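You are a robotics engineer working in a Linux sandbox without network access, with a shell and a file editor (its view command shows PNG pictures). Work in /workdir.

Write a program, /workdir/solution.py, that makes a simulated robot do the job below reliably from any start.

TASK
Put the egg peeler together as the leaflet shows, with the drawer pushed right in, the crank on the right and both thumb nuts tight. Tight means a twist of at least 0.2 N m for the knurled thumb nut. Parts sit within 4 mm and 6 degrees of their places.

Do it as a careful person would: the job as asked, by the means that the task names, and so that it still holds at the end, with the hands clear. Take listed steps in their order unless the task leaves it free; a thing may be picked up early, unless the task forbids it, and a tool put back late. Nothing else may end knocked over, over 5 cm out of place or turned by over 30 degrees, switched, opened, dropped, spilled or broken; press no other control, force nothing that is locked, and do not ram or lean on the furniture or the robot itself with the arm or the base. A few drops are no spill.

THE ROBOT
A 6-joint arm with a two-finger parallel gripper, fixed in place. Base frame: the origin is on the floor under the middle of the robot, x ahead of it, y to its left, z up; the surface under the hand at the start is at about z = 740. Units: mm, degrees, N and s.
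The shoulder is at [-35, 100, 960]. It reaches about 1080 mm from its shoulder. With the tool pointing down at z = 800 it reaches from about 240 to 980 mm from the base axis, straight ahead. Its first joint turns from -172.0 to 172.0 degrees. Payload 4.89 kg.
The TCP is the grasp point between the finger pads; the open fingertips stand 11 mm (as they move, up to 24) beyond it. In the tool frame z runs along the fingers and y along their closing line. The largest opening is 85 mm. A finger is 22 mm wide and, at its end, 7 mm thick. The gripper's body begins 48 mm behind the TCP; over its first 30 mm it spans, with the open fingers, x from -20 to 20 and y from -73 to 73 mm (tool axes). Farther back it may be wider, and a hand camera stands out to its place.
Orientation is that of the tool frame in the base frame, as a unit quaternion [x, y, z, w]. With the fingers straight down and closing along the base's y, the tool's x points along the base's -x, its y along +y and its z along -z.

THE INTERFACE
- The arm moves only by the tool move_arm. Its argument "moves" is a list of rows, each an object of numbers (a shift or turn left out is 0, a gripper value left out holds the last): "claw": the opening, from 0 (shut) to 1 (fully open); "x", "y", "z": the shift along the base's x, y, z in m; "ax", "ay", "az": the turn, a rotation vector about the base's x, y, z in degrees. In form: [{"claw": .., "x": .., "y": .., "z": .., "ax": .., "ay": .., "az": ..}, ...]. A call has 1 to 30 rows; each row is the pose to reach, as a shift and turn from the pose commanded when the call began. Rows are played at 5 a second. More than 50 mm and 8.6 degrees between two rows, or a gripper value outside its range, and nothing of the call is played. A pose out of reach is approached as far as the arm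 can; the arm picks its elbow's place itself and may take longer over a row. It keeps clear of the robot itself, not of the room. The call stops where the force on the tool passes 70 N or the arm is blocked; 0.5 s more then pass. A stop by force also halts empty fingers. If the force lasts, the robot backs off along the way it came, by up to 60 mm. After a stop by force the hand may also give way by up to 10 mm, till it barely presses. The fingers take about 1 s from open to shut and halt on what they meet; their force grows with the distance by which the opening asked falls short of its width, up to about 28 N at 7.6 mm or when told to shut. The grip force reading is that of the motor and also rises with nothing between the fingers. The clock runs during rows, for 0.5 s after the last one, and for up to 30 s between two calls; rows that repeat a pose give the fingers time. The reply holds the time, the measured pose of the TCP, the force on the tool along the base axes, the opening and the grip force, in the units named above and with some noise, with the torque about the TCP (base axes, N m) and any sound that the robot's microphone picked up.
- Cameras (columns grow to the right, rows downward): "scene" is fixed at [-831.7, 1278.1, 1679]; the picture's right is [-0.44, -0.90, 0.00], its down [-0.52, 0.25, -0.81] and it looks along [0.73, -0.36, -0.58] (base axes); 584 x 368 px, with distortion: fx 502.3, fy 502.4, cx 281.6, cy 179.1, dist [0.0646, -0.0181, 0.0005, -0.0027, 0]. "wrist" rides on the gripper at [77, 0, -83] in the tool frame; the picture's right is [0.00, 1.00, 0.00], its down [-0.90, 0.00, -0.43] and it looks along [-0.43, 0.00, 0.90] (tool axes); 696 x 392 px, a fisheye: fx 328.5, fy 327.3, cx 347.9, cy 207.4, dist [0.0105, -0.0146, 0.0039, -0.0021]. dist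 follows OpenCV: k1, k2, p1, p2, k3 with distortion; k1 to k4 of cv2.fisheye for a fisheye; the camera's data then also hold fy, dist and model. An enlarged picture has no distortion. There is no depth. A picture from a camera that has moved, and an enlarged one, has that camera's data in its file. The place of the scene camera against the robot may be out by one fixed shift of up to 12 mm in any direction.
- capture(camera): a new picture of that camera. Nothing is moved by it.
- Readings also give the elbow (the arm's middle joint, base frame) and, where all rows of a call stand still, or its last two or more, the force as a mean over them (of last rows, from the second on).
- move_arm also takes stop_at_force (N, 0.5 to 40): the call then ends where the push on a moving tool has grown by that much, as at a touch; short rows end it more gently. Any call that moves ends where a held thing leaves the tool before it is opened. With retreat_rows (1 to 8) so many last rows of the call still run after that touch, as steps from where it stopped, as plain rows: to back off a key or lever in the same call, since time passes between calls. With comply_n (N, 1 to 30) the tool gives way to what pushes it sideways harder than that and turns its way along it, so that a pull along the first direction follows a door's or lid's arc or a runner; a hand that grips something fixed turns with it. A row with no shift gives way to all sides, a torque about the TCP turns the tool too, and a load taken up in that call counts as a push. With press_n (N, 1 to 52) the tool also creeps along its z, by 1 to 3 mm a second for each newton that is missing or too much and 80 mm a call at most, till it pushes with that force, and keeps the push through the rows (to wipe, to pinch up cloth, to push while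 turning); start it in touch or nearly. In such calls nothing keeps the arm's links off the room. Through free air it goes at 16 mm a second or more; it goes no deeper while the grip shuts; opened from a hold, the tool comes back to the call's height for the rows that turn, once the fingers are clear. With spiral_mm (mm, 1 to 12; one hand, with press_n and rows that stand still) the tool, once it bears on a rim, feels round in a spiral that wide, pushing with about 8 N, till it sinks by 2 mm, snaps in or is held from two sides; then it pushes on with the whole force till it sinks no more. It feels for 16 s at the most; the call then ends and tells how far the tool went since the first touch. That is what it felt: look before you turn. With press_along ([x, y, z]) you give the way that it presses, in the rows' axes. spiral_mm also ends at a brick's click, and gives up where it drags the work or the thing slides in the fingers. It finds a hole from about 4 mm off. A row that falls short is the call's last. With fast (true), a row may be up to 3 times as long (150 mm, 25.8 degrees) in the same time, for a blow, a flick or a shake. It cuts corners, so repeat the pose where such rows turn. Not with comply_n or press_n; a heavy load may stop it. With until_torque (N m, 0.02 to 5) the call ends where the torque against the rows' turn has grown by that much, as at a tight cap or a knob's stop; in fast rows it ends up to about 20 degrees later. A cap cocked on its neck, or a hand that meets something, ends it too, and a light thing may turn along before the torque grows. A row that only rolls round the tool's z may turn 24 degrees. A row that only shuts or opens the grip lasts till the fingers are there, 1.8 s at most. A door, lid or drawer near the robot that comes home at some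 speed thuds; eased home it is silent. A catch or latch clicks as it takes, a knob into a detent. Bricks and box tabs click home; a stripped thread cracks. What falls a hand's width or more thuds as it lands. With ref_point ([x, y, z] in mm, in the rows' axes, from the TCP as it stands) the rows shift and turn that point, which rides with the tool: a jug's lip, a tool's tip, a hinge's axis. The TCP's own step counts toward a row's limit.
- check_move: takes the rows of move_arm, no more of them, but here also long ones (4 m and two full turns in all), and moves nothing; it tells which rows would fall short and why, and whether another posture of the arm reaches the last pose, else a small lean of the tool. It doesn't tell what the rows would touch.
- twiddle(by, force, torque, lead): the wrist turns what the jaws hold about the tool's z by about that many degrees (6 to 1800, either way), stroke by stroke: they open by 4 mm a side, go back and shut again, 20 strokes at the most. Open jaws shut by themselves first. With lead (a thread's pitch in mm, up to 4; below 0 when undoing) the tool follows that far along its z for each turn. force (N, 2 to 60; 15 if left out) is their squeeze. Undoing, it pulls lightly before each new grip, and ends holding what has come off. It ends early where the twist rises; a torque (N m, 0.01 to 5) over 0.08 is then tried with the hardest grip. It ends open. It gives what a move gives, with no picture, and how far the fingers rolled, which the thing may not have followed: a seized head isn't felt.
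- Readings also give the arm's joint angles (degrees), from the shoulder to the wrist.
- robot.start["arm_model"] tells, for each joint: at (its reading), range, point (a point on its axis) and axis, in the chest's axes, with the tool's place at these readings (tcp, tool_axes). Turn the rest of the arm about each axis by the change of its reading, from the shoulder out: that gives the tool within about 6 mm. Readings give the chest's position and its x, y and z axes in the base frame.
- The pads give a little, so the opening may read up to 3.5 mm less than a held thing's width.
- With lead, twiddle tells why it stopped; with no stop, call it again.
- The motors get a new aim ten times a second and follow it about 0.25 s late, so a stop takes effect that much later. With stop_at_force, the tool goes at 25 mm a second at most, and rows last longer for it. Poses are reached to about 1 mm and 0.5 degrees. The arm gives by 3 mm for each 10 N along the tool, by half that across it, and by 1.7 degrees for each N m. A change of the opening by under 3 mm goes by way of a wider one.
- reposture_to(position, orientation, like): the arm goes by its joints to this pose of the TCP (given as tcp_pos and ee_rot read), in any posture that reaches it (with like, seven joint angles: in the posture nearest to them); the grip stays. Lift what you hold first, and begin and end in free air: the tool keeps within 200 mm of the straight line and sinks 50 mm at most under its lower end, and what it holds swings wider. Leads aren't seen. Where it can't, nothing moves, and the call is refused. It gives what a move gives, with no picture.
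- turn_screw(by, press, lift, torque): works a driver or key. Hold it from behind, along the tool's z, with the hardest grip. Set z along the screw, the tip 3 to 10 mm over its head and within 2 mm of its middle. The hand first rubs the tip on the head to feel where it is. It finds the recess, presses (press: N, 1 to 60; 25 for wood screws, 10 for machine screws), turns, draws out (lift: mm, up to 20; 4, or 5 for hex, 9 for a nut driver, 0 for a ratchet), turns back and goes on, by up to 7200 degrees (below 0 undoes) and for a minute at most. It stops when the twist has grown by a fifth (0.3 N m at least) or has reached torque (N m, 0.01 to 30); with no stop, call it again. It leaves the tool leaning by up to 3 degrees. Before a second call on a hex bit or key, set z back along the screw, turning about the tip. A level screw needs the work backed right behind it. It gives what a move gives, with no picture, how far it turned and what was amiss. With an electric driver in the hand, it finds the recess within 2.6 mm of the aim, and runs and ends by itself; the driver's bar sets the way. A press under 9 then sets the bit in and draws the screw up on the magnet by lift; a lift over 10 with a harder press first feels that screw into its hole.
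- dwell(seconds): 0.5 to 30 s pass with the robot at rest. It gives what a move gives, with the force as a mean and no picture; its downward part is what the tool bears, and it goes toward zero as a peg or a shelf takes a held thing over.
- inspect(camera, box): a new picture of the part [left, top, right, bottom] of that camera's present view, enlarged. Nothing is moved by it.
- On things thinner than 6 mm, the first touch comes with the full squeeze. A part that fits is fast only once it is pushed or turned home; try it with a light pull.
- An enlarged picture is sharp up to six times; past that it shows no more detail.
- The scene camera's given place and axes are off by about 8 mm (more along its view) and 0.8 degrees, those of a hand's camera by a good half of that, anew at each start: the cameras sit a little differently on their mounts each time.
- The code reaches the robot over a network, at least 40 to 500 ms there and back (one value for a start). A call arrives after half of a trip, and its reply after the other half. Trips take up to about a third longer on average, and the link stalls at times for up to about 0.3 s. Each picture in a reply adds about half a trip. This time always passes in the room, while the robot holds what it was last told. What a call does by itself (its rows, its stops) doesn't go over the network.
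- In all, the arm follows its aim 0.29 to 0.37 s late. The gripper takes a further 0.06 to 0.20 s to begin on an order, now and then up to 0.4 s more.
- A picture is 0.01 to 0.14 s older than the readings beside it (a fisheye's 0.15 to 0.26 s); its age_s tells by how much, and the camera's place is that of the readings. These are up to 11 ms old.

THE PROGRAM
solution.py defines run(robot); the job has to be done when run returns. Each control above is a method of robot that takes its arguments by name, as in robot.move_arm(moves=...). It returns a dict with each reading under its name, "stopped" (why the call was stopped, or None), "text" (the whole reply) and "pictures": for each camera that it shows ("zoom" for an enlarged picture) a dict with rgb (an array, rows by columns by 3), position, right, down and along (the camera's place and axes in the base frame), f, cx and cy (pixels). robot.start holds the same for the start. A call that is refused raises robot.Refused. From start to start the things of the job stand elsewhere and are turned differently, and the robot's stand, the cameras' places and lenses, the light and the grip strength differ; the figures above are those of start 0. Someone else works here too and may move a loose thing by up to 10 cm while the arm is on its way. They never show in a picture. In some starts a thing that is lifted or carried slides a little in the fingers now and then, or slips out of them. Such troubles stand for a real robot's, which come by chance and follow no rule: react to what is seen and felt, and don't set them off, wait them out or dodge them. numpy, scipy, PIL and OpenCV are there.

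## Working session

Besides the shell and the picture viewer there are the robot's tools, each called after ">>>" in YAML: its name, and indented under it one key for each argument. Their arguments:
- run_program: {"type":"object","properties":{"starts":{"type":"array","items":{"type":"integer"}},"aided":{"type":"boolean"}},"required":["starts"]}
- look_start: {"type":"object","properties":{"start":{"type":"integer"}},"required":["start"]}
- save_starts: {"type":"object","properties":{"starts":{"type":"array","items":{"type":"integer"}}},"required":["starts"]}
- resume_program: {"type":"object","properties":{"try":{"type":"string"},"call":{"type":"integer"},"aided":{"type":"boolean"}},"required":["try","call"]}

Start 0 reads:
t: 0.0
tcp_pos: [281.1, 395.5, 1079.0]
ee_rot: [0.0, 1.0, 0.0, 0.0]
ft_force: [-0.6, 0.7, -0.2]
ft_torque: [0.03, 0.01, -0.02]
finger_gap: 85.5
finger_force: 0.2
joint angles: [43.6, -7.4, 0.0, 106.2, 98.9, 90.0, 43.6]
elbow: [16.0, -34.3, 1381.5]
chest position: [-0.2, -0.1, 960.0]
chest axes: [[1.0, -0.0002, 0.0], [0.0002, 1.0, 0.0], [0.0, 0.0, 1.0]]
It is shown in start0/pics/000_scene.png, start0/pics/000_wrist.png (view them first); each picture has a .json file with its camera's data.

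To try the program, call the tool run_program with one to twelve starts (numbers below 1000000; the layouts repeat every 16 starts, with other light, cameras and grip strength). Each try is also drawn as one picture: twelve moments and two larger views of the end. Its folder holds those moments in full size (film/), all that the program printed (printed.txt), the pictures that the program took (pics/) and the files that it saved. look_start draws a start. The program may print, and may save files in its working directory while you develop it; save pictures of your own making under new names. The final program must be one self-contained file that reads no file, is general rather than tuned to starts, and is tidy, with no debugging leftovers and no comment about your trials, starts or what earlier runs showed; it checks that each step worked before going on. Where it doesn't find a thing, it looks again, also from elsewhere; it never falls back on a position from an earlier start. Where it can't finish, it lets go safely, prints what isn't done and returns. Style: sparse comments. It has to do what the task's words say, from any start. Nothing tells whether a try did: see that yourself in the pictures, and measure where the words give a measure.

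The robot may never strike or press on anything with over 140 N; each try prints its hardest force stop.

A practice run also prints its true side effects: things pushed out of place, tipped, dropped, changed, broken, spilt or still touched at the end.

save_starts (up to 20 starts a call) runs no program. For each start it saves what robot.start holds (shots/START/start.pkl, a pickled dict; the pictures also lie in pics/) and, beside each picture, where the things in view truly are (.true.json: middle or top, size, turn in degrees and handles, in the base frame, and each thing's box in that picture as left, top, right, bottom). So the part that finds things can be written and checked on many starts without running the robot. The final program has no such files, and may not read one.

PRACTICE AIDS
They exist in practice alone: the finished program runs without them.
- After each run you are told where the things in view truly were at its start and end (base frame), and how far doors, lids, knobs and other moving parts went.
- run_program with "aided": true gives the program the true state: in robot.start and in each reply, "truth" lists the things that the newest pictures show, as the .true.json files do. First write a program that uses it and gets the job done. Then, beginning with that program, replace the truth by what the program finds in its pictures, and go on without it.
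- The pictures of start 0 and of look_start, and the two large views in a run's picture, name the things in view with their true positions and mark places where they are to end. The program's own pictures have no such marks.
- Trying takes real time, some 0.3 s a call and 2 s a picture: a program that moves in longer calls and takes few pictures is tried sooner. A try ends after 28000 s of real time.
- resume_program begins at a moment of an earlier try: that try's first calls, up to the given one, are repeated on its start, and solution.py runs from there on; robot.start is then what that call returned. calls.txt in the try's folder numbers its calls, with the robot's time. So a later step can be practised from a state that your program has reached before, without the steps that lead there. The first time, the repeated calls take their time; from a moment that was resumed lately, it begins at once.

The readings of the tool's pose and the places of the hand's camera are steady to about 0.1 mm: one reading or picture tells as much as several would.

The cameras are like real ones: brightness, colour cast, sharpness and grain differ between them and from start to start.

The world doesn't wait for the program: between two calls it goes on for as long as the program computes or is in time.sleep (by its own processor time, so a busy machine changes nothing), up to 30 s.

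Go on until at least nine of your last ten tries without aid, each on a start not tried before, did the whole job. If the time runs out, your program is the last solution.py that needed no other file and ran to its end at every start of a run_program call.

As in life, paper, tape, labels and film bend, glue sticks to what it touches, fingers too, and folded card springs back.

```bash
cd /workdir; ls -laR . | head -50; cat start0/pics/*.json; nproc; free -g; python3 -c "import cv2, scipy, numpy; print(cv2.__version__, scipy.__version__, numpy.__version__)"; pip list 2>/dev/null
```

```text
.:
total 16
drwxr-xr-x  4 agent agent 4096 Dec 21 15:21 .
drwxr-xr-x 22 root  root  4096 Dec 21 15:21 ..
drwxr-xr-x  2 agent agent 4096 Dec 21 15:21 pics
drwxr-xr-x  3 agent agent 4096 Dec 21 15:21 start0

./pics:
total 8
drwxr-xr-x 2 agent agent 4096 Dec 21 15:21 .
drwxr-xr-x 4 agent agent 4096 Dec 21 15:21 ..

./start0:
total 12
drwxr-xr-x 3 agent agent 4096 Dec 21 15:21 .
drwxr-xr-x 4 agent agent 4096 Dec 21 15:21 ..
drwxr-xr-x 2 agent agent 4096 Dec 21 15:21 pics

./start0/pics:
total 652
drwxr-xr-x 2 agent agent   4096 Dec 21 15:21 .
drwxr-xr-x 3 agent agent   4096 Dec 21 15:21 ..
-rw-r--r-- 1 agent agent    276 Jan  1  1970 000_scene.json
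-rw-r--r-- 1 agent agent 298489 Jan  1  1970 000_scene.png
-rw-r--r-- 1 agent agent    272 Jan  1  1970 000_wrist.json
-rw-r--r-- 1 agent agent 351272 Jan  1  1970 000_wrist.png
{"position": [-831.7, 1278.1, 1679.0], "right": [-0.4372, -0.8994, 0.0], "down": [-0.5212, 0.2533, -0.815], "along": [0.733, -0.3563, -0.5795], "f": 502.3, "cx": 281.6, "cy": 179.1, "fy": 502.4, "dist": [0.0646, -0.0181, 0.0005, -0.0027, 0], "model": "radial", "age_s": 0.103}{"position": [203.4, 396.9, 1161.0], "right": [-0.0002, 1.0, -0.0011], "down": [0.9025, 0.0007, 0.4308], "along": [0.4308, -0.0009, -0.9025], "f": 328.5, "cx": 347.9, "cy": 207.4, "fy": 327.3, "dist": [0.0105, -0.0146, 0.0039, -0.0021], "model": "fisheye", "age_s": 0.219}2
               total        used        free      shared  buff/cache   available
Mem:               3           0           3           0           0           3
Swap:              0           0           0
4.12.0 1.16.1 2.3.5
```

View /workdir/start0/pics/000_scene.png

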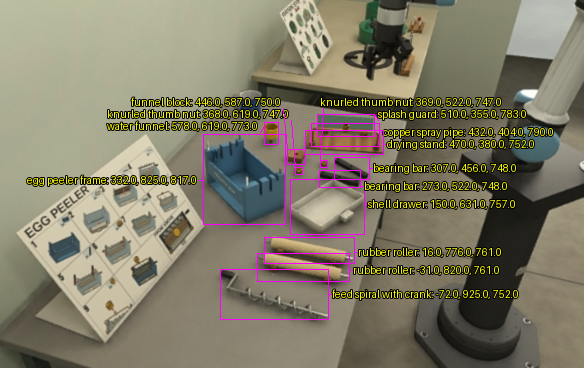

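View /workdir/start0/pics/000_wrist.png

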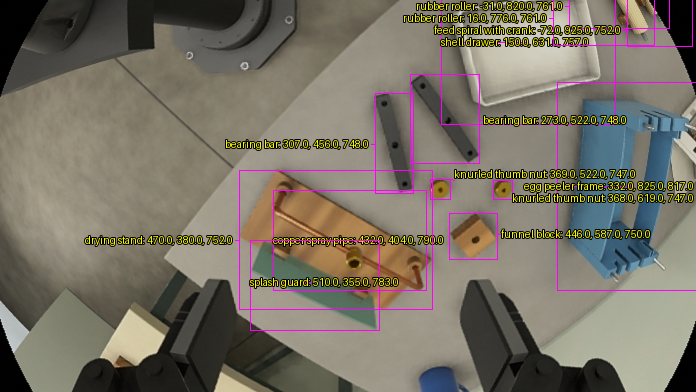

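>>> save_starts:
  starts: [0,1,2,3,4,5,6,7,8,9,10,11,12,13,14,15]

```text
shots/0: start.pkl, pics/000_scene.true.json, pics/000_wrist.true.json
shots/1: start.pkl, pics/000_scene.true.json, pics/000_wrist.true.json
shots/2: start.pkl, pics/000_scene.true.json, pics/000_wrist.true.json
shots/3: start.pkl, pics/000_scene.true.json, pics/000_wrist.true.json
shots/4: start.pkl, pics/000_scene.true.json, pics/000_wrist.true.json
shots/5: start.pkl, pics/000_scene.true.json, pics/000_wrist.true.json
shots/6: start.pkl, pics/000_scene.true.json, pics/000_wrist.true.json
shots/7: start.pkl, pics/000_scene.true.json, pics/000_wrist.true.json
shots/8: start.pkl, pics/000_scene.true.json, pics/000_wrist.true.json
shots/9: start.pkl, pics/000_scene.true.json, pics/000_wrist.true.json
shots/10: start.pkl, pics/000_scene.true.json, pics/000_wrist.true.json
shots/11: start.pkl, pics/000_scene.true.json, pics/000_wrist.true.json
shots/12: start.pkl, pics/000_scene.true.json, pics/000_wrist.true.json
shots/13: start.pkl, pics/000_scene.true.json, pics/000_wrist.true.json
shots/14: start.pkl, pics/000_scene.true.json, pics/000_wrist.true.json
shots/15: start.pkl, pics/000_scene.true.json, pics/000_wrist.true.json
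```

```bash
cd /workdir; ls -R shots | head -30; cat shots/0/pics/*.true.json; python3 -c "
import pickle
d=pickle.load(open('shots/0/start.pkl','rb'))
for k,v in d.items():
    if k!='pictures': print(k, v)
    else:
        for c,p in v.items(): print(c,{a:(b if a!='rgb' else b.shape) for a,b in p.items()})
"
```

```text
shots:
0
1
10
11
12
13
14
15
2
3
4
5
6
7
8
9

shots/0:
pics
start.pkl

shots/0/pics:
000_scene.json
000_scene.png
000_scene.true.json
000_wrist.json
000_wrist.png
000_wrist.true.json

{"time_s": 0.0, "things": [{"name": "egg peeler frame", "centre": [332.0, 825.0, 817.0], "size": [242.0, 130.0, 155.0], "yaw": -172.0, "tilt": 0, "foot_top_z": [740.0, 895.0], "box": [203, 134, 285, 224]}, {"name": "shell drawer", "centre": [150.0, 631.0, 757.0], "size": [200.0, 144.0, 34.0], "yaw": -71.0, "tilt": 0, "foot_top_z": [740.0, 774.0], "box": [290, 179, 364, 234]}, {"name": "rubber roller", "centre": [-31.0, 820.0, 761.0], "size": [238.0, 29.0, 29.0], "yaw": 47.0, "tilt": 0, "foot_top_z": [746.0, 775.0], "box": [257, 253, 349, 281]}, {"name": "rubber roller", "centre": [16.0, 776.0, 761.0], "size": [238.0, 29.0, 29.0], "yaw": 47.0, "tilt": 0, "foot_top_z": [746.0, 775.0], "box": [264, 237, 354, 263]}, {"name": "feed spiral with crank", "centre": [-72.0, 925.0, 752.0], "size": [288.0, 30.0, 69.0], "yaw": 44.0, "tilt": 82, "foot_top_z": [733.0, 772.0], "box": [220, 269, 328, 319]}, {"name": "bearing bar", "centre": [273.0, 522.0, 748.0], "size": [18.0, 130.0, 16.0], "yaw": -50.0, "tilt": 0, "foot_top_z": [740.0, 756.0], "box": [319, 170, 360, 187]}, {"name": "bearing bar", "centre": [307.0, 456.0, 748.0], "size": [18.0, 130.0, 16.0], "yaw": 107.0, "tilt": 0, "foot_top_z": [740.0, 756.0], "box": [334, 157, 369, 179]}, {"name": "copper spray pipe", "centre": [432.0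, 404.0, 790.0], "size": [235.0, 20.0, 89.0], "yaw": 57.0, "tilt": 0, "foot_top_z": [746.0, 835.0], "box": [311, 123, 379, 146]}, {"name": "water funnel", "centre": [578.0, 619.0, 773.0], "size": [53.0, 53.0, 66.0], "yaw": 8.0, "tilt": 0, "foot_top_z": [740.0, 806.0], "box": [264, 122, 278, 144]}, {"name": "splash guard", "centre": [510.0, 355.0, 783.0], "size": [200.0, 4.0, 75.0], "yaw": 57.0, "tilt": 0, "foot_top_z": [746.0, 821.0], "box": [317, 114, 374, 136]}, {"name": "knurled thumb nut", "centre": [368.0, 619.0, 747.0], "size": [25.0, 24.0, 15.0], "yaw": 16.0, "tilt": 0, "foot_top_z": [740.0, 755.0], "box": [295, 167, 302, 174]}, {"name": "knurled thumb nut", "centre": [369.0, 522.0, 747.0], "size": [25.0, 24.0, 15.0], "yaw": -46.0, "tilt": 0, "foot_top_z": [740.0, 755.0], "box": [320, 160, 327, 167]}, {"name": "drying stand", "centre": [470.0, 380.0, 752.0], "size": [125.0, 270.0, 24.0], "yaw": -33.0, "tilt": 0, "foot_top_z": [740.0, 764.0], "box": [305, 130, 383, 154]}, {"name": "funnel block", "centre": [446.0, 587.0, 750.0], "size": [50.0, 50.0, 21.0], "yaw": -45.0, "tilt": 0, "foot_top_z": [740.0, 761.0], "box": [287, 149, 305, 164]}]}{"time_s": 0.0, "things": [{"name": "egg peeler frame", "centre": [332.0, 825.0, 817.0], "size": [242.0, 130.0, 155.0], "yaw": -172.0, "tilt": 0, "foot_top_z": [740.0, 895.0], "box": [557, 82, 703, 290]}, {"name": "shell drawer", "centre": [150.0, 631.0, 757.0], "size": [200.0, 144.0, 34.0], "yaw": -71.0, "tilt": 0, "foot_top_z": [740.0, 774.0], "box": [441, -40, 615, 124]}, {"name": "rubber roller", "centre": [-31.0, 820.0, 761.0], "size": [238.0, 29.0, 29.0], "yaw": 47.0, "tilt": 0, "foot_top_z": [746.0, 775.0], "box": [569, -110, 669, 28]}, {"name": "rubber roller", "centre": [16.0, 776.0, 761.0], "size": [238.0, 29.0, 29.0],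 "yaw": 47.0, "tilt": 0, "foot_top_z": [746.0, 775.0], "box": [553, -95, 654, 45]}, {"name": "feed spiral with crank", "centre": [-72.0, 925.0, 752.0], "size": [288.0, 30.0, 69.0], "yaw": 44.0, "tilt": 82, "foot_top_z": [733.0, 772.0], "box": [627, -73, 692, 46]}, {"name": "bearing bar", "centre": [273.0, 522.0, 748.0], "size": [18.0, 130.0, 16.0], "yaw": -50.0, "tilt": 0, "foot_top_z": [740.0, 756.0], "box": [410, 74, 479, 163]}, {"name": "bearing bar", "centre": [307.0, 456.0, 748.0], "size": [18.0, 130.0, 16.0], "yaw": 107.0, "tilt": 0, "foot_top_z": [740.0, 756.0], "box": [375, 93, 413, 193]}, {"name": "copper spray pipe", "centre": [432.0, 404.0, 790.0], "size": [235.0, 20.0, 89.0], "yaw": 57.0, "tilt": 0, "foot_top_z": [746.0, 835.0], "box": [273, 190, 426, 290]}, {"name": "water funnel", "centre": [578.0, 619.0, 773.0], "size": [53.0, 53.0, 66.0], "yaw": 8.0, "tilt": 0, "foot_top_z": [740.0, 806.0]}, {"name": "splash guard", "centre": [510.0, 355.0, 783.0], "size": [200.0, 4.0, 75.0], "yaw": 57.0, "tilt": 0, "foot_top_z": [746.0, 821.0], "box": [250, 240, 379, 330]}, {"name": "knurled thumb nut", "centre": [368.0, 619.0, 747.0], "size": [25.0, 24.0, 15.0], "yaw": 16.0, "tilt": 0, "foot_top_z": [740.0, 755.0], "box": [493, 180, 512, 199]}, {"name": "knurled thumb nut", "centre": [369.0, 522.0, 747.0], "size": [25.0, 24.0, 15.0], "yaw": -46.0, "tilt": 0, "foot_top_z": [740.0, 755.0], "box": [430, 179, 450, 199]}, {"name": "drying stand", "centre": [470.0, 380.0, 752.0], "size": [125.0, 270.0, 24.0], "yaw": -33.0, "tilt": 0, "foot_top_z": [740.0, 764.0], "box": [239, 170, 432, 309]}, {"name": "funnel block", "centre": [446.0, 587.0, 750.0], "size": [50.0, 50.0, 21.0], "yaw": -45.0, "tilt": 0, "foot_top_z": [740.0, 761.0], "box": [449, 213, 497, 259]}]}stopped None
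text t: 0.0
tcp_pos: [281.1, 395.5, 1079.0]
ee_rot: [0.0, 1.0, 0.0, 0.0]
ft_force: [-0.6, 0.7, -0.2]
ft_torque: [0.03, 0.01, -0.02]
finger_gap: 85.5
finger_force: 0.2
joint angles: [43.6, -7.4, 0.0, 106.2, 98.9, 90.0, 43.6]
elbow: [16.0, -34.3, 1381.5]
chest position: [-0.2, -0.1, 960.0]
chest axes: [[1.0, -0.0002, 0.0], [0.0002, 1.0, 0.0], [0.0, 0.0, 1.0]]
t 0.0
tcp_pos [281.1, 395.5, 1079.0]
ee_rot [0.0, 1.0, 0.0, 0.0]
ft_force [-0.6, 0.7, -0.2]
ft_torque [0.03, 0.01, -0.02]
finger_gap 85.5
finger_force 0.2
joint angles [43.6, -7.4, 0.0, 106.2, 98.9, 90.0, 43.6]
elbow [16.0, -34.3, 1381.5]
chest position [-0.2, -0.1, 960.0]
chest axes [[1.0, -0.0002, 0.0], [0.0002, 1.0, 0.0], [0.0, 0.0, 1.0]]
scene {'position': array([-831.7, 1278.1, 1679. ]), 'right': array([-0.4372, -0.8994,  0.    ]), 'down': array([-0.5212,  0.2533, -0.815 ]), 'along': array([ 0.733 , -0.3563, -0.5795]), 'f': 502.3, 'cx': 281.6, 'cy': 179.1, 'fy': 502.4, 'dist': array([ 0.0646, -0.0181,  0.0005, -0.0027,  0.    ]), 'model': 'radial', 'age_s': 0.103, 'rgb': (368, 584, 3)}
wrist {'position': array([ 203.4,  396.9, 1161. ]), 'right': array([-2.0e-04,  1.0e+00, -1.1e-03]), 'down': array([9.025e-01, 7.000e-04, 4.308e-01]), 'along': array([ 4.308e-01, -9.000e-04, -9.025e-01]), 'f': 328.5, 'cx': 347.9, 'cy': 207.4, 'fy': 327.3, 'dist': array([ 0.0105, -0.0146,  0.0039, -0.0021]), 'model': 'fisheye', 'age_s': 0.219, 'rgb': (392, 696, 3)}
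arm_model {'at': [43.62, -7.36, 0.0, 106.23, 98.88, 90.01, 43.6], 'range': [[-170.0, 170.0], [-95.0, 112.0], [0.0, 0.0], [2.0, 164.0], [-66.0, 273.0], [-170.0, 170.0], [-175.0, 175.0]], 'point': [[60.0, 0.0, 0.0], [-35.2, 99.9, 0.0], [-35.2, 99.9, 0.0], [15.7, -32.5, 421.5], [296.2, 234.7, 361.1], [208.5, 326.6, 361.1], [281.0, 395.6, 261.1]], 'axis': [[0.0, 0.0, 1.0], [-0.6898, 0.724, 0.0], [0.0, 0.0, 0.0], [-0.6898, 0.724, 0.0], [0.6898, -0.724, 0.0], [-0.724, -0.6898, -0.0002], [0.0003, 0.0, -1.0]], 'slides': [False, False, False, False, False, False, False], 'tcp': [281.0, 395.6, 119.0], 'tool_axes': [[-1.0, -0.0003, -0.0003], [-0.0003, 1.0, 0.0], [0.0003, 0.0, -1.0]]}
```

```bash
cd /workdir; cat > m.py <<'E'
import sys
from PIL import Image
def montage(files,out,cols=2,scale=1):
    ims=[Image.open(f).convert('RGB') for f in files]
    w=max(i.width for i in ims);h=max(i.height for i in ims)
    rows=(len(ims)+cols-1)//cols
    M=Image.new('RGB',(w*cols,h*rows))
    for k,i in enumerate(ims): M.paste(i,((k%cols)*w,(k//cols)*h))
    if scale!=1: M=M.resize((int(M.width*scale),int(M.height*scale)),Image.LANCZOS)
    M.save(out)
if __name__=='__main__':
    montage(sys.argv[4:],sys.argv[1],int(sys.argv[2]),float(sys.argv[3]))
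E
mkdir -p v; python3 m.py v/a.png 3 1 $(for i in 0 1 2 3 4 5 6 7 8; do echo shots/$i/pics/000_scene.png; done);  python3 m.py v/b.png 3 1 $(for i in 9 10 11 12 13 14 15; do echo shots/$i/pics/000_scene.png; done)
python3 - <<'E'
import pickle,json
for i in range(16):
    d=pickle.load(open(f'shots/{i}/start.pkl','rb'))
    print(i,d['tcp_pos'],d['ee_rot'],d['joint angles'],d['chest position'],d['arm_model']['point'][:2], d['pictures']['scene']['position'],d['pictures']['scene']['rgb'].shape,d['pictures']['wrist']['rgb'].shape, d['pictures']['wrist']['f'])
    t=json.load(open(f'shots/{i}/pics/000_scene.true.json'))
    print('   ',[(x['name'][:12],[int(a) for a in x['centre'][:2]],int(x['yaw'])) for x in t['things']])
E
```

```text
0 [281.1, 395.5, 1079.0] [0.0, 1.0, 0.0, 0.0] [43.6, -7.4, 0.0, 106.2, 98.9, 90.0, 43.6] [-0.2, -0.1, 960.0] [[60.0, 0.0, 0.0], [-35.2, 99.9, 0.0]] [-831.7 1278.1 1679. ] (368, 584, 3) (392, 696, 3) 328.5
    [('egg peeler f', [332, 825], -172), ('shell drawer', [150, 631], -71), ('rubber rolle', [-31, 820], 47), ('rubber rolle', [16, 776], 47), ('feed spiral ', [-72, 925], 44), ('bearing bar', [273, 522], -50), ('bearing bar', [307, 456], 107), ('copper spray', [432, 404], 57), ('water funnel', [578, 619], 8), ('splash guard', [510, 355], 57), ('knurled thum', [368, 619], 16), ('knurled thum', [369, 522], -46), ('drying stand', [470, 380], -33), ('funnel block', [446, 587], -45)]
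1 [302.6, 402.7, 1064.1] [0.0, 1.0, 0.0, 0.0] [42.4, -4.5, 0.0, 106.0, 101.4, 90.0, 42.3] [-0.1, 0.1, 960.0] [[60.0, 0.0, 0.0], [-33.1, 101.9, 0.0]] [-336.8 1013.3 1596.2] (368, 584, 3) (392, 696, 3) 328.5
    [('egg peeler f', [427, 731], 104), ('shell drawer', [288, 546], -33), ('rubber rolle', [124, 780], 44), ('rubber rolle', [168, 734], 44), ('feed spiral ', [19, 872], 45), ('bearing bar', [364, 417], -46), ('bearing bar', [443, 423], -47), ('copper spray', [521, 370], 62), ('water funnel', [659, 685], 140), ('splash guard', [602, 326], 62), ('knurled thum', [431, 486], -26), ('knurled thum', [512, 508], -164), ('drying stand', [561, 349], -28), ('funnel block', [552, 551], -45)]
2 [467.2, 130.2, 1129.6] [0.0, 1.0, 0.0, 0.0] [-0.5, -11.7, 0.0, 102.3, 90.7, 90.0, -0.5] [-0.0, -0.0, 960.0] [[60.0, 0.0, 0.0], [61.3, 138.0, 0.0]] [-504.2  634.7 1667.2] (368, 584, 3) (392, 696, 3) 328.5
    [('egg peeler f', [338, 764], -104), ('shell drawer', [109, 663], 136), ('rubber rolle', [45, 937], 50), ('rubber rolle', [94, 895], 50), ('feed spiral ', [-129, 946], 64), ('bearing bar', [266, 463], -162), ('bearing bar', [631, 365], -78), ('copper spray', [424, 453], 45), ('water funnel', [453, 590], -21), ('splash guard', [489, 387], 45), ('knurled thum', [283, 544], 68), ('knurled thum', [366, 577], -70)]
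3 [200.1, 547.4, 1024.6] [0.0, 1.0, 0.0, 0.0] [61.9, 10.0, 0.0, 96.6, 106.6, 90.0, 61.9] [-0.0, 0.1, 960.0] [[60.0, 0.0, 0.0], [-61.8, 64.9, 0.0]] [-541.   835.7 1557.4] (368, 584, 3) (392, 696, 3) 328.5
    [('egg peeler f', [406, 815], -44), ('shell drawer', [231, 594], -39), ('rubber rolle', [68, 828], 72), ('rubber rolle', [313, 699], 132), ('feed spiral ', [-28, 930], 38), ('bearing bar', [348, 468], 129), ('bearing bar', [394, 388], -31), ('copper spray', [583, 471], 47), ('water funnel', [592, 809], 142), ('splash guard', [651, 409], 47), ('knurled thum', [509, 672], 21), ('knurled thum', [426, 533], -36), ('roller rest', [98, 818], -18), ('funnel block', [516, 587], -45)]
4 [446.5, -142.7, 1076.6] [0.0, 1.0, 0.0, 0.0] [-39.2, -13.4, 0.0, 111.4, 98.1, 90.0, -39.2] [-0.1, 0.1, 959.9] [[60.0, 0.0, 0.0], [147.3, 106.9, 0.0]] [  36.  1277.7 1849.9] (368, 584, 3) (392, 696, 3) 328.5
    [('egg peeler f', [748, 383], 48), ('shell drawer', [527, 450], -90), ('rubber rolle', [575, 742], -9), ('rubber rolle', [565, 678], -9), ('feed spiral ', [579, 857], 0), ('bearing bar', [426, 409], -4), ('bearing bar', [499, 169], -76), ('copper spray', [704, 85], 7), ('water funnel', [777, 191], -103), ('splash guard', [715, -6], 7), ('knurled thum', [605, 214], -18), ('knurled thum', [657, 174], 84)]
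5 [231.3, 535.6, 1070.8] [0.0, 1.0, 0.0, 0.0] [58.5, 8.1, 0.0, 91.9, 100.0, 90.0, 58.5] [-0.2, 0.1, 960.0] [[60.0, 0.0, 0.0], [-57.6, 72.2, 0.0]] [-641.4 1300.5 1865. ] (368, 584, 3) (392, 696, 3) 328.5
    [('egg peeler f', [309, 757], -42), ('shell drawer', [182, 612], -44), ('rubber rolle', [123, 899], 49), ('rubber rolle', [172, 858], 49), ('feed spiral ', [-56, 944], 54), ('bearing bar', [328, 454], -44), ('bearing bar', [279, 472], -34), ('copper spray', [514, 467], 37), ('water funnel', [483, 671], -58), ('splash guard', [569, 394], 37), ('knurled thum', [399, 572], 104), ('knurled thum', [393, 462], -46), ('funnel block', [483, 671], -58)]
6 [528.6, 228.1, 1121.4] [0.0, 1.0, 0.0, 0.0] [11.1, 1.6, 0.0, 91.5, 93.2, 90.0, 11.1] [-0.0, -0.1, 959.9] [[60.0, 0.0, 0.0], [33.5, 135.4, 0.0]] [-617.7  660.2 1494.4] (368, 584, 3) (392, 696, 3) 328.5
    [('egg peeler f', [332, 728], -89), ('shell drawer', [48, 613], 138), ('rubber rolle', [-54, 811], 42), ('rubber rolle', [-11, 763], 42), ('feed spiral ', [-115, 912], 33), ('bearing bar', [237, 523], -59), ('bearing bar', [265, 419], -36), ('copper spray', [449, 410], 49), ('water funnel', [440, 517], -24), ('splash guard', [518, 350], 49), ('knurled thum', [320, 498], -38), ('knurled thum', [386, 434], -64), ('drying stand', [483, 380], -41)]
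7 [-69.4, 512.8, 1082.9] [0.0, 1.0, 0.001, 0.0] [89.5, 3.2, 0.0, 95.5, 98.8, 90.0, 89.5] [-0.0, 0.1, 960.0] [[60.0, 0.0, 0.0], [-78.0, 1.2, 0.0]] [ 326.5 -140.3 1585.1] (368, 584, 3) (392, 696, 3) 328.5
    [('egg peeler f', [301, 719], -47), ('shell drawer', [144, 581], 24), ('rubber rolle', [7, 787], 56), ('rubber rolle', [59, 751], 56), ('feed spiral ', [-98, 948], 46), ('bearing bar', [220, 440], -64), ('bearing bar', [296, 402], -21), ('copper spray', [414, 371], 52), ('water funnel', [431, 580], -37), ('splash guard', [487, 314], 52), ('knurled thum', [373, 515], -108), ('knurled thum', [481, 650], -12), ('roller rest', [33, 769], -34)]
8 [490.9, -180.3, 1026.6] [0.0, 1.0, 0.0, 0.0] [-39.4, -3.7, 0.0, 110.8, 107.2, 90.0, -39.4] [-0.0, 0.1, 959.8] [[60.0, 0.0, 0.0], [147.6, 106.7, 0.0]] [ 361.5  917.5 1775.4] (368, 584, 3) (392, 696, 3) 328.5
    [('egg peeler f', [733, 422], 9), ('shell drawer', [452, 462], -90), ('rubber rolle', [613, 703], -19), ('rubber rolle', [592, 643], -19), ('feed spiral ', [566, 850], 8), ('bearing bar', [457, 299], 127), ('bearing bar', [602, -15], -76), ('copper spray', [581, 135], -1), ('water funnel', [594, 266], 7), ('splash guard', [580, 43], -1), ('knurled thum', [744, 277], 57), ('knurled thum', [867, 246], -117), ('drying stand', [581, 90], -91)]
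9 [471.4, 426.0, 1114.6] [0.0, 1.0, 0.0, 0.0] [32.9, 11.6, 0.0, 81.3, 92.9, 90.0, 32.9] [0.0, -0.2, 960.0] [[60.0, 0.0, 0.0], [-15.0, 115.8, 0.0]] [-556.4  832.2 1488.8] (368, 584, 3) (392, 696, 3) 328.5
    [('egg peeler f', [315, 767], -58), ('shell drawer', [178, 632], -51), ('rubber rolle', [64, 884], 51), ('rubber rolle', [114, 844], 51), ('feed spiral ', [-57, 949], 62), ('bearing bar', [340, 447], -40), ('bearing bar', [411, 416], -52), ('copper spray', [559, 477], 42), ('water funnel', [452, 639], -26), ('splash guard', [621, 409], 42), ('knurled thum', [353, 544], -125), ('knurled thum', [416, 532], -80), ('drying stand', [589, 444], -48), ('funnel block', [516, 587], -45)]
10 [180.0, 457.6, 1044.1] [0.0, 1.0, 0.0, 0.0] [58.9, -3.5, 0.0, 107.9, 104.5, 90.0, 58.9] [-0.0, -0.1, 960.1] [[60.0, 0.0, 0.0], [-58.1, 71.4, 0.0]] [-501.6 1085.7 1903.5] (368, 584, 3) (392, 696, 3) 328.5
    [('egg peeler f', [450, 803], -134), ('shell drawer', [287, 645], -47), ('rubber rolle', [73, 793], 70), ('rubber rolle', [133, 770], 70), ('feed spiral ', [15, 941], 57), ('bearing bar', [245, 519], 35), ('bearing bar', [733, 385], -63), ('copper spray', [603, 501], 46), ('water funnel', [563, 700], 52), ('splash guard', [669, 437], 46), ('knurled thum', [490, 605], 179), ('knurled thum', [458, 642], 59), ('roller rest', [103, 782], -20)]
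11 [99.7, 614.7, 1033.5] [0.0, 1.0, 0.0, 0.0] [73.7, 16.4, 0.0, 87.1, 103.6, 90.0, 73.8] [0.0, 0.1, 960.0] [[60.0, 0.0, 0.0], [-72.5, 38.6, 0.0]] [ 342.9  -42.3 1739.3] (368, 584, 3) (392, 696, 3) 328.5
    [('egg peeler f', [424, 782], 4), ('shell drawer', [270, 556], 134), ('rubber rolle', [60, 788], 42), ('rubber rolle', [103, 740], 42), ('feed spiral ', [59, 945], 42), ('bearing bar', [349, 426], -47), ('bearing bar', [389, 377], -44), ('copper spray', [563, 464], 49), ('water funnel', [667, 301], -65), ('splash guard', [633, 404], 49), ('knurled thum', [483, 521], -101), ('knurled thum', [506, 627], -12), ('roller rest', [82, 764], -48)]
12 [287.5, 435.2, 1128.8] [0.0, 1.0, 0.0, 0.0] [46.6, -2.6, 0.0, 94.6, 92.0, 90.0, 46.6] [-0.1, 0.0, 959.9] [[60.0, 0.0, 0.0], [-40.3, 94.8, 0.0]] [-751.6  558.  1903.4] (368, 584, 3) (392, 696, 3) 328.5
    [('egg peeler f', [281, 754], -44), ('shell drawer', [227, 522], -51), ('rubber rolle', [61, 860], 46), ('rubber rolle', [107, 815], 46), ('feed spiral ', [-17, 965], 69), ('bearing bar', [297, 399], 134), ('bearing bar', [348, 389], 140), ('copper spray', [455, 422], 47), ('water funnel', [516, 660], 160), ('splash guard', [523, 359], 47), ('knurled thum', [346, 587], -96), ('knurled thum', [446, 490], 108), ('drying stand', [488, 391], -43), ('funnel block', [481, 551], -45)]
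13 [154.6, 593.2, 1028.9] [0.0, 1.0, 0.0, 0.0] [68.1, 14.5, 0.0, 90.3, 104.8, 90.0, 68.1] [-0.0, 0.1, 960.0] [[60.0, 0.0, 0.0], [-68.0, 51.5, 0.0]] [-600.9  705.8 1632.9] (368, 584, 3) (392, 696, 3) 328.5
    [('egg peeler f', [273, 675], -36), ('shell drawer', [161, 514], -45), ('rubber rolle', [78, 877], 44), ('rubber rolle', [123, 831], 44), ('feed spiral ', [-4, 930], 40), ('bearing bar', [276, 383], -95), ('bearing bar', [366, 309], -26), ('copper spray', [495, 321], 48), ('water funnel', [370, 494], 97), ('splash guard', [563, 259], 48), ('knurled thum', [528, 596], 128), ('roller rest', [101, 854], -46), ('funnel block', [481, 481], -45)]
14 [199.2, 504.4, 1034.4] [0.0, 1.0, 0.0, 0.0] [59.8, 3.9, 0.0, 102.0, 105.9, 90.0, 59.8] [-0.1, -0.1, 960.0] [[60.0, 0.0, 0.0], [-59.2, 69.5, 0.0]] [-921.6  755.8 1644.4] (368, 584, 3) (392, 696, 3) 328.5
    [('egg peeler f', [331, 700], -47), ('shell drawer', [168, 562], -50), ('rubber rolle', [63, 818], 62), ('rubber rolle', [119, 787], 62), ('feed spiral ', [-55, 898], 33), ('bearing bar', [559, 758], -137), ('bearing bar', [307, 398], 131), ('copper spray', [493, 349], 45), ('water funnel', [366, 360], -146), ('splash guard', [558, 284], 45), ('knurled thum', [415, 478], 66), ('knurled thum', [386, 524], -172), ('funnel block', [516, 516], -45), ('roller rest', [91, 802], -28)]
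15 [435.6, 334.5, 1021.6] [0.0, 1.0, 0.0, 0.0] [26.2, 1.6, 0.0, 106.4, 108.0, 90.0, 26.2] [-0.2, -0.0, 960.1] [[60.0, 0.0, 0.0], [-1.0, 123.8, 0.0]] [-603.5  811.6 1504.5] (368, 584, 3) (392, 696, 3) 328.5
    [('egg peeler f', [361, 650], 119), ('shell drawer', [114, 543], -49), ('rubber rolle', [18, 767], 33), ('rubber rolle', [200, 758], -137), ('feed spiral ', [-82, 864], 57), ('bearing bar', [264, 390], -117), ('bearing bar', [367, 291], 143), ('copper spray', [558, 404], 47), ('water funnel', [576, 685], 81), ('splash guard', [624, 341], 47), ('knurled thum', [305, 458], -85), ('knurled thum', [455, 394], -20), ('funnel block', [481, 481], -45), ('drying stand', [590, 373], -43)]
```

View /workdir/v/a.png

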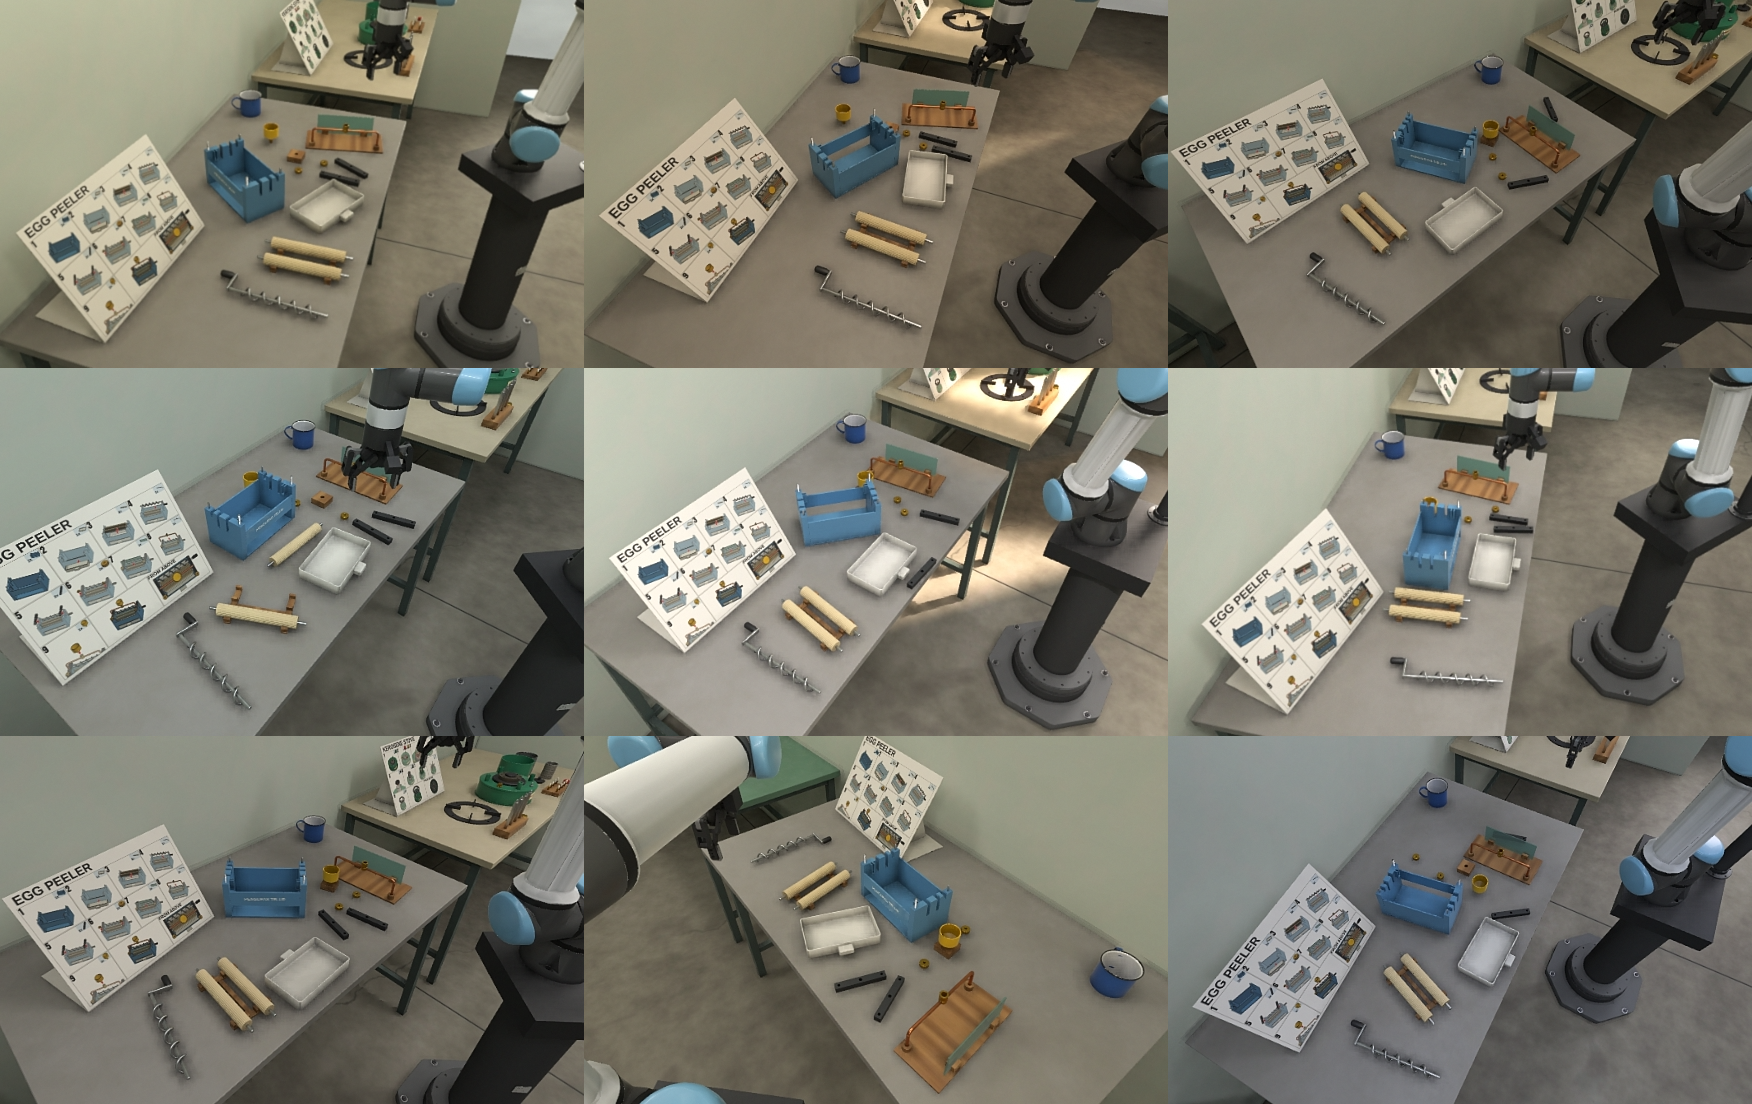

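View /workdir/v/b.png

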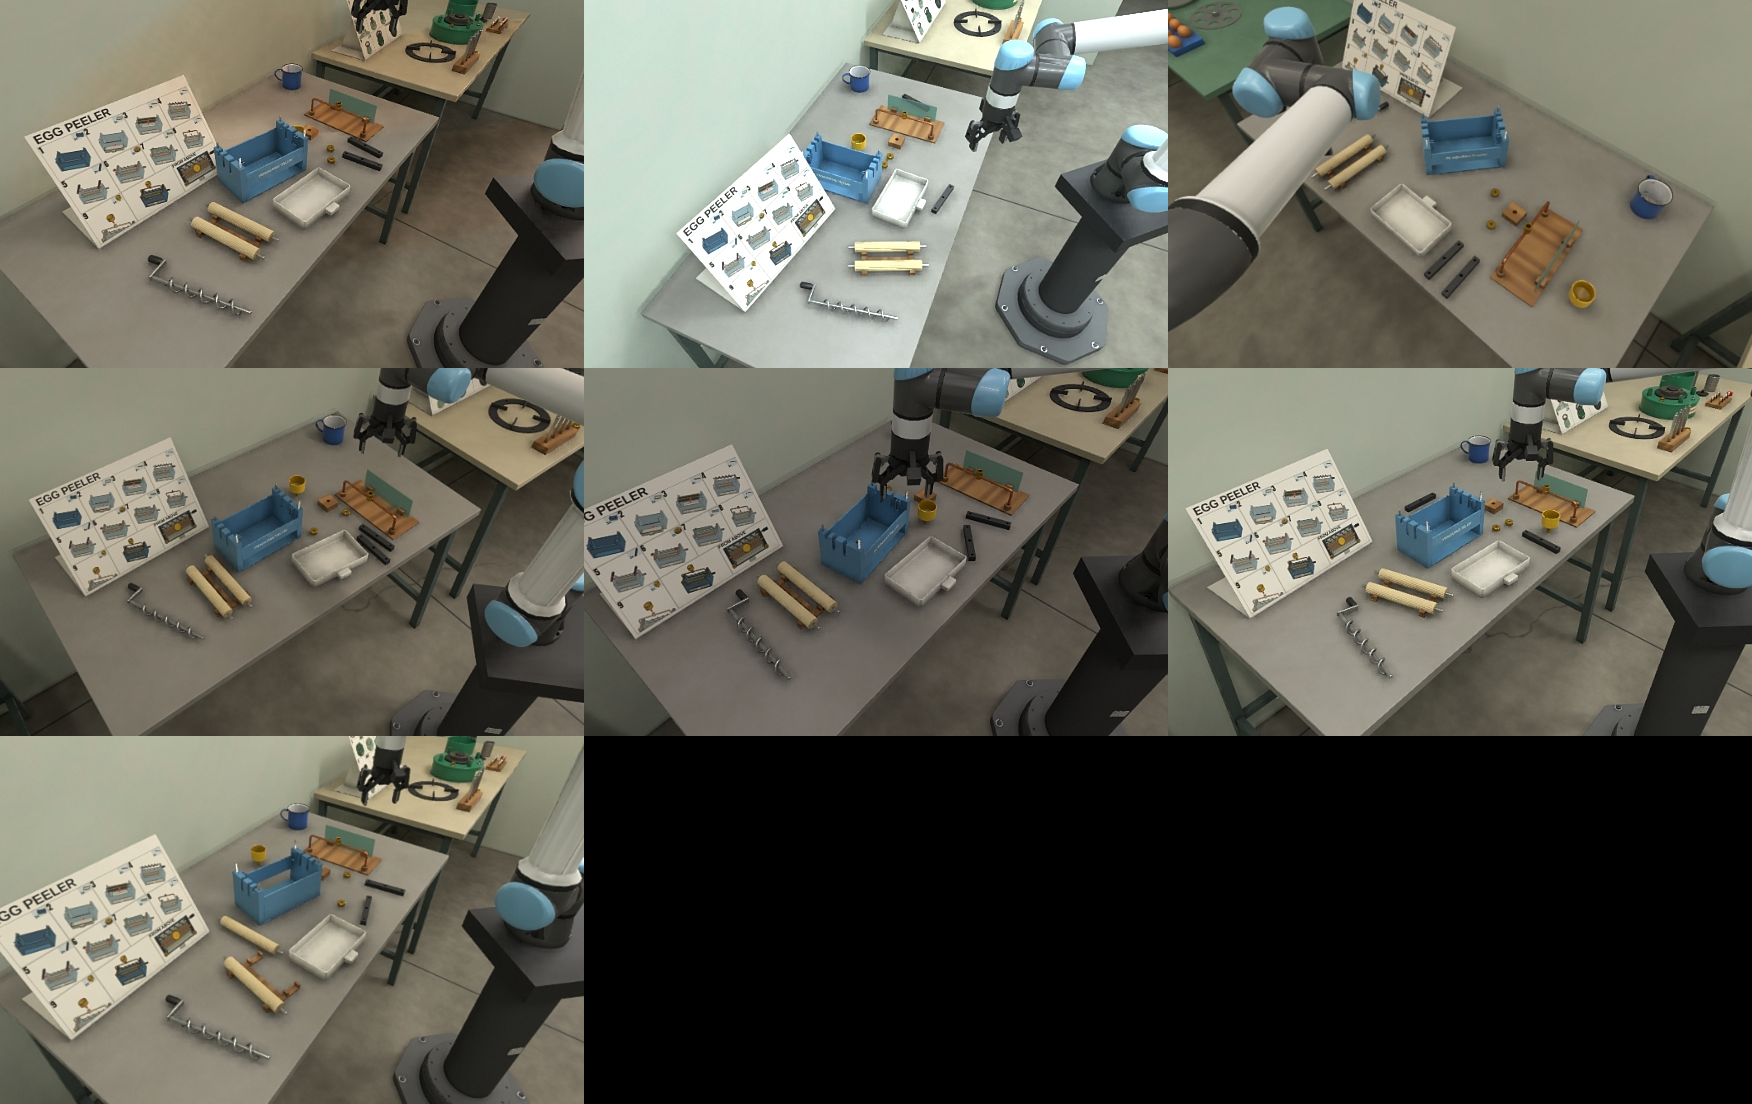

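```bash
cd /workdir; cat > solution.py <<'E'
from PIL import Image
def run(robot):
    def z(name,box,cam='scene'):
        r=robot.inspect(camera=cam,box=box)
        p=r['pictures']['zoom']
        print(name,{k:v for k,v in p.items() if k!='rgb'},p['rgb'].shape)
        print(r['text'])
    z('a',[0,80,220,280])
    z('b',[10,115,110,180])
    z('c',[100,85,200,150])
    z('d',[30,165,130,230])
    z('e',[120,140,220,205])
    z('f',[50,205,150,270])
    z('g',[210,110,320,190])
E
```

```text
(no output)
```

>>> run_program:
  starts: [6]

```text
start 6: the program ran to its end; ended at 1 s after 7 calls; force stops 0; side effects: none; picture: runs/002_start6/film.png
truly, at the start (base frame, mm): egg peeler frame middle [332.0, 728.0, 817.0], turned -89.0 degrees; shell drawer middle [48.0, 613.0, 757.0], turned 138.0 degrees; rubber roller middle [-54.0, 811.0, 761.0], turned 42.0 degrees; rubber roller middle [-11.0, 763.0, 761.0], turned 42.0 degrees; feed spiral with crank middle [-115.0, 912.0, 752.0], turned 33.0 degrees; bearing bar middle [237.0, 523.0, 748.0], turned -59.0 degrees; bearing bar middle [265.0, 419.0, 748.0], turned -36.0 degrees; copper spray pipe middle [449.0, 410.0, 790.0], turned 49.0 degrees; water funnel middle [440.0, 517.0, 778.0], turned -24.0 degrees; splash guard middle [518.0, 350.0, 783.0], turned 49.0 degrees; knurled thumb nut middle [320.0, 498.0, 747.0], turned -38.0 degrees; knurled thumb nut middle [386.0, 434.0, 747.0], turned -64.0 degrees; drying stand middle [483.0, 380.0, 752.0], turned -41.0 degrees
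truly, at the end (base frame, mm): egg peeler frame middle [332.0, 728.0, 817.0], turned -89.0 degrees; shell drawer middle [48.0, 613.0, 757.0], turned 138.0 degrees; rubber roller middle [-54.0, 811.0, 761.0], turned 42.0 degrees; rubber roller middle [-11.0, 763.0, 761.0], turned 42.0 degrees; feed spiral with crank middle [-115.0, 912.0, 752.0], turned 33.0 degrees; bearing bar middle [237.0, 523.0, 748.0], turned -59.0 degrees; bearing bar middle [265.0, 419.0, 748.0], turned -36.0 degrees; copper spray pipe middle [449.0, 410.0, 790.0], turned 49.0 degrees; water funnel middle [440.0, 517.0, 778.0], turned -24.0 degrees; splash guard middle [518.0, 350.0, 783.0], turned 49.0 degrees; knurled thumb nut middle [320.0, 498.0, 747.0], turned -38.0 degrees; knurled thumb nut middle [386.0, 434.0, 747.0], turned -64.0 degrees; drying stand middle [483.0, 380.0, 752.0], turned -41.0 degrees
a {'position': array([-617.7,  660.2, 1494.4]), 'right': array([ 0.0136, -0.9999,  0.    ]), 'down': array([-0.6349, -0.0086, -0.7725]), 'along': array([ 0.7725,  0.0105, -0.635 ]), 'f': 710.5, 'cx': 553.6, 'cy': 184.4, 'age_s': 0.108} (372, 584, 3)
1.87 times; it has an f, cx and cy of its own
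b {'position': array([-617.7,  660.2, 1494.4]), 'right': array([ 0.0136, -0.9999,  0.    ]), 'down': array([-0.6349, -0.0086, -0.7725]), 'along': array([ 0.7725,  0.0105, -0.635 ]), 'f': 2206.3, 'cx': 1548.6, 'cy': 367.4, 'age_s': 0.094} (372, 584, 3)
5.82 times; it has an f, cx and cy of its own
c {'position': array([-617.7,  660.2, 1494.4]), 'right': array([ 0.0136, -0.9999,  0.    ]), 'down': array([-0.6349, -0.0086, -0.7725]), 'along': array([ 0.7725,  0.0105, -0.635 ]), 'f': 2178.6, 'cx': 1037.5, 'cy': 536.8, 'age_s': 0.118} (372, 584, 3)
5.75 times; it has an f, cx and cy of its own
d {'position': array([-617.7,  660.2, 1494.4]), 'right': array([ 0.0136, -0.9999,  0.    ]), 'down': array([-0.6349, -0.0086, -0.7725]), 'along': array([ 0.7725,  0.0105, -0.635 ]), 'f': 2197.9, 'cx': 1434.2, 'cy': 80.8, 'age_s': 0.074} (372, 584, 3)
5.80 times; it has an f, cx and cy of its own
e {'position': array([-617.7,  660.2, 1494.4]), 'right': array([ 0.0136, -0.9999,  0.    ]), 'down': array([-0.6349, -0.0086, -0.7725]), 'along': array([ 0.7725,  0.0105, -0.635 ]), 'f': 2178.6, 'cx': 926.3, 'cy': 223.8, 'age_s': 0.098} (372, 584, 3)
5.75 times; it has an f, cx and cy of its own
f {'position': array([-617.7,  660.2, 1494.4]), 'right': array([ 0.0136, -0.9999,  0.    ]), 'down': array([-0.6349, -0.0086, -0.7725]), 'along': array([ 0.7725,  0.0105, -0.635 ]), 'f': 2186.8, 'cx': 1317.8, 'cy': -145.7, 'age_s': 0.111} (372, 584, 3)
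5.77 times; it has an f, cx and cy of its own
g {'position': array([-617.7,  660.2, 1494.4]), 'right': array([ 0.0136, -0.9999,  0.    ]), 'down': array([-0.6349, -0.0086, -0.7725]), 'along': array([ 0.7725,  0.0105, -0.635 ]), 'f': 1766.8, 'cx': 368.7, 'cy': 321.4, 'age_s': 0.124} (372, 584, 3)
4.66 times; it has an f, cx and cy of its own
```

```bash
cd /workdir; ls -R runs/002_start6; python3 m.py v/a.png 3 1 runs/002_start6/pics/00[1-7]*zoom.png
```

```text
runs/002_start6:
calls.txt
film
film.png
pics
printed.txt
solution.py

runs/002_start6/film:
00_0s.png
01_0s.png
02_0s.png
03_0s.png
04_0s.png
05_0s.png
06_1s.png
07_1s.png
08_1s.png
09_1s.png
10_1s.png
11_1s.png

runs/002_start6/pics:
000_scene.json
000_scene.png
000_wrist.json
000_wrist.png
001_zoom.json
001_zoom.png
002_zoom.json
002_zoom.png
003_zoom.json
003_zoom.png
004_zoom.json
004_zoom.png
005_zoom.json
005_zoom.png
006_zoom.json
006_zoom.png
007_zoom.json
007_zoom.png
```

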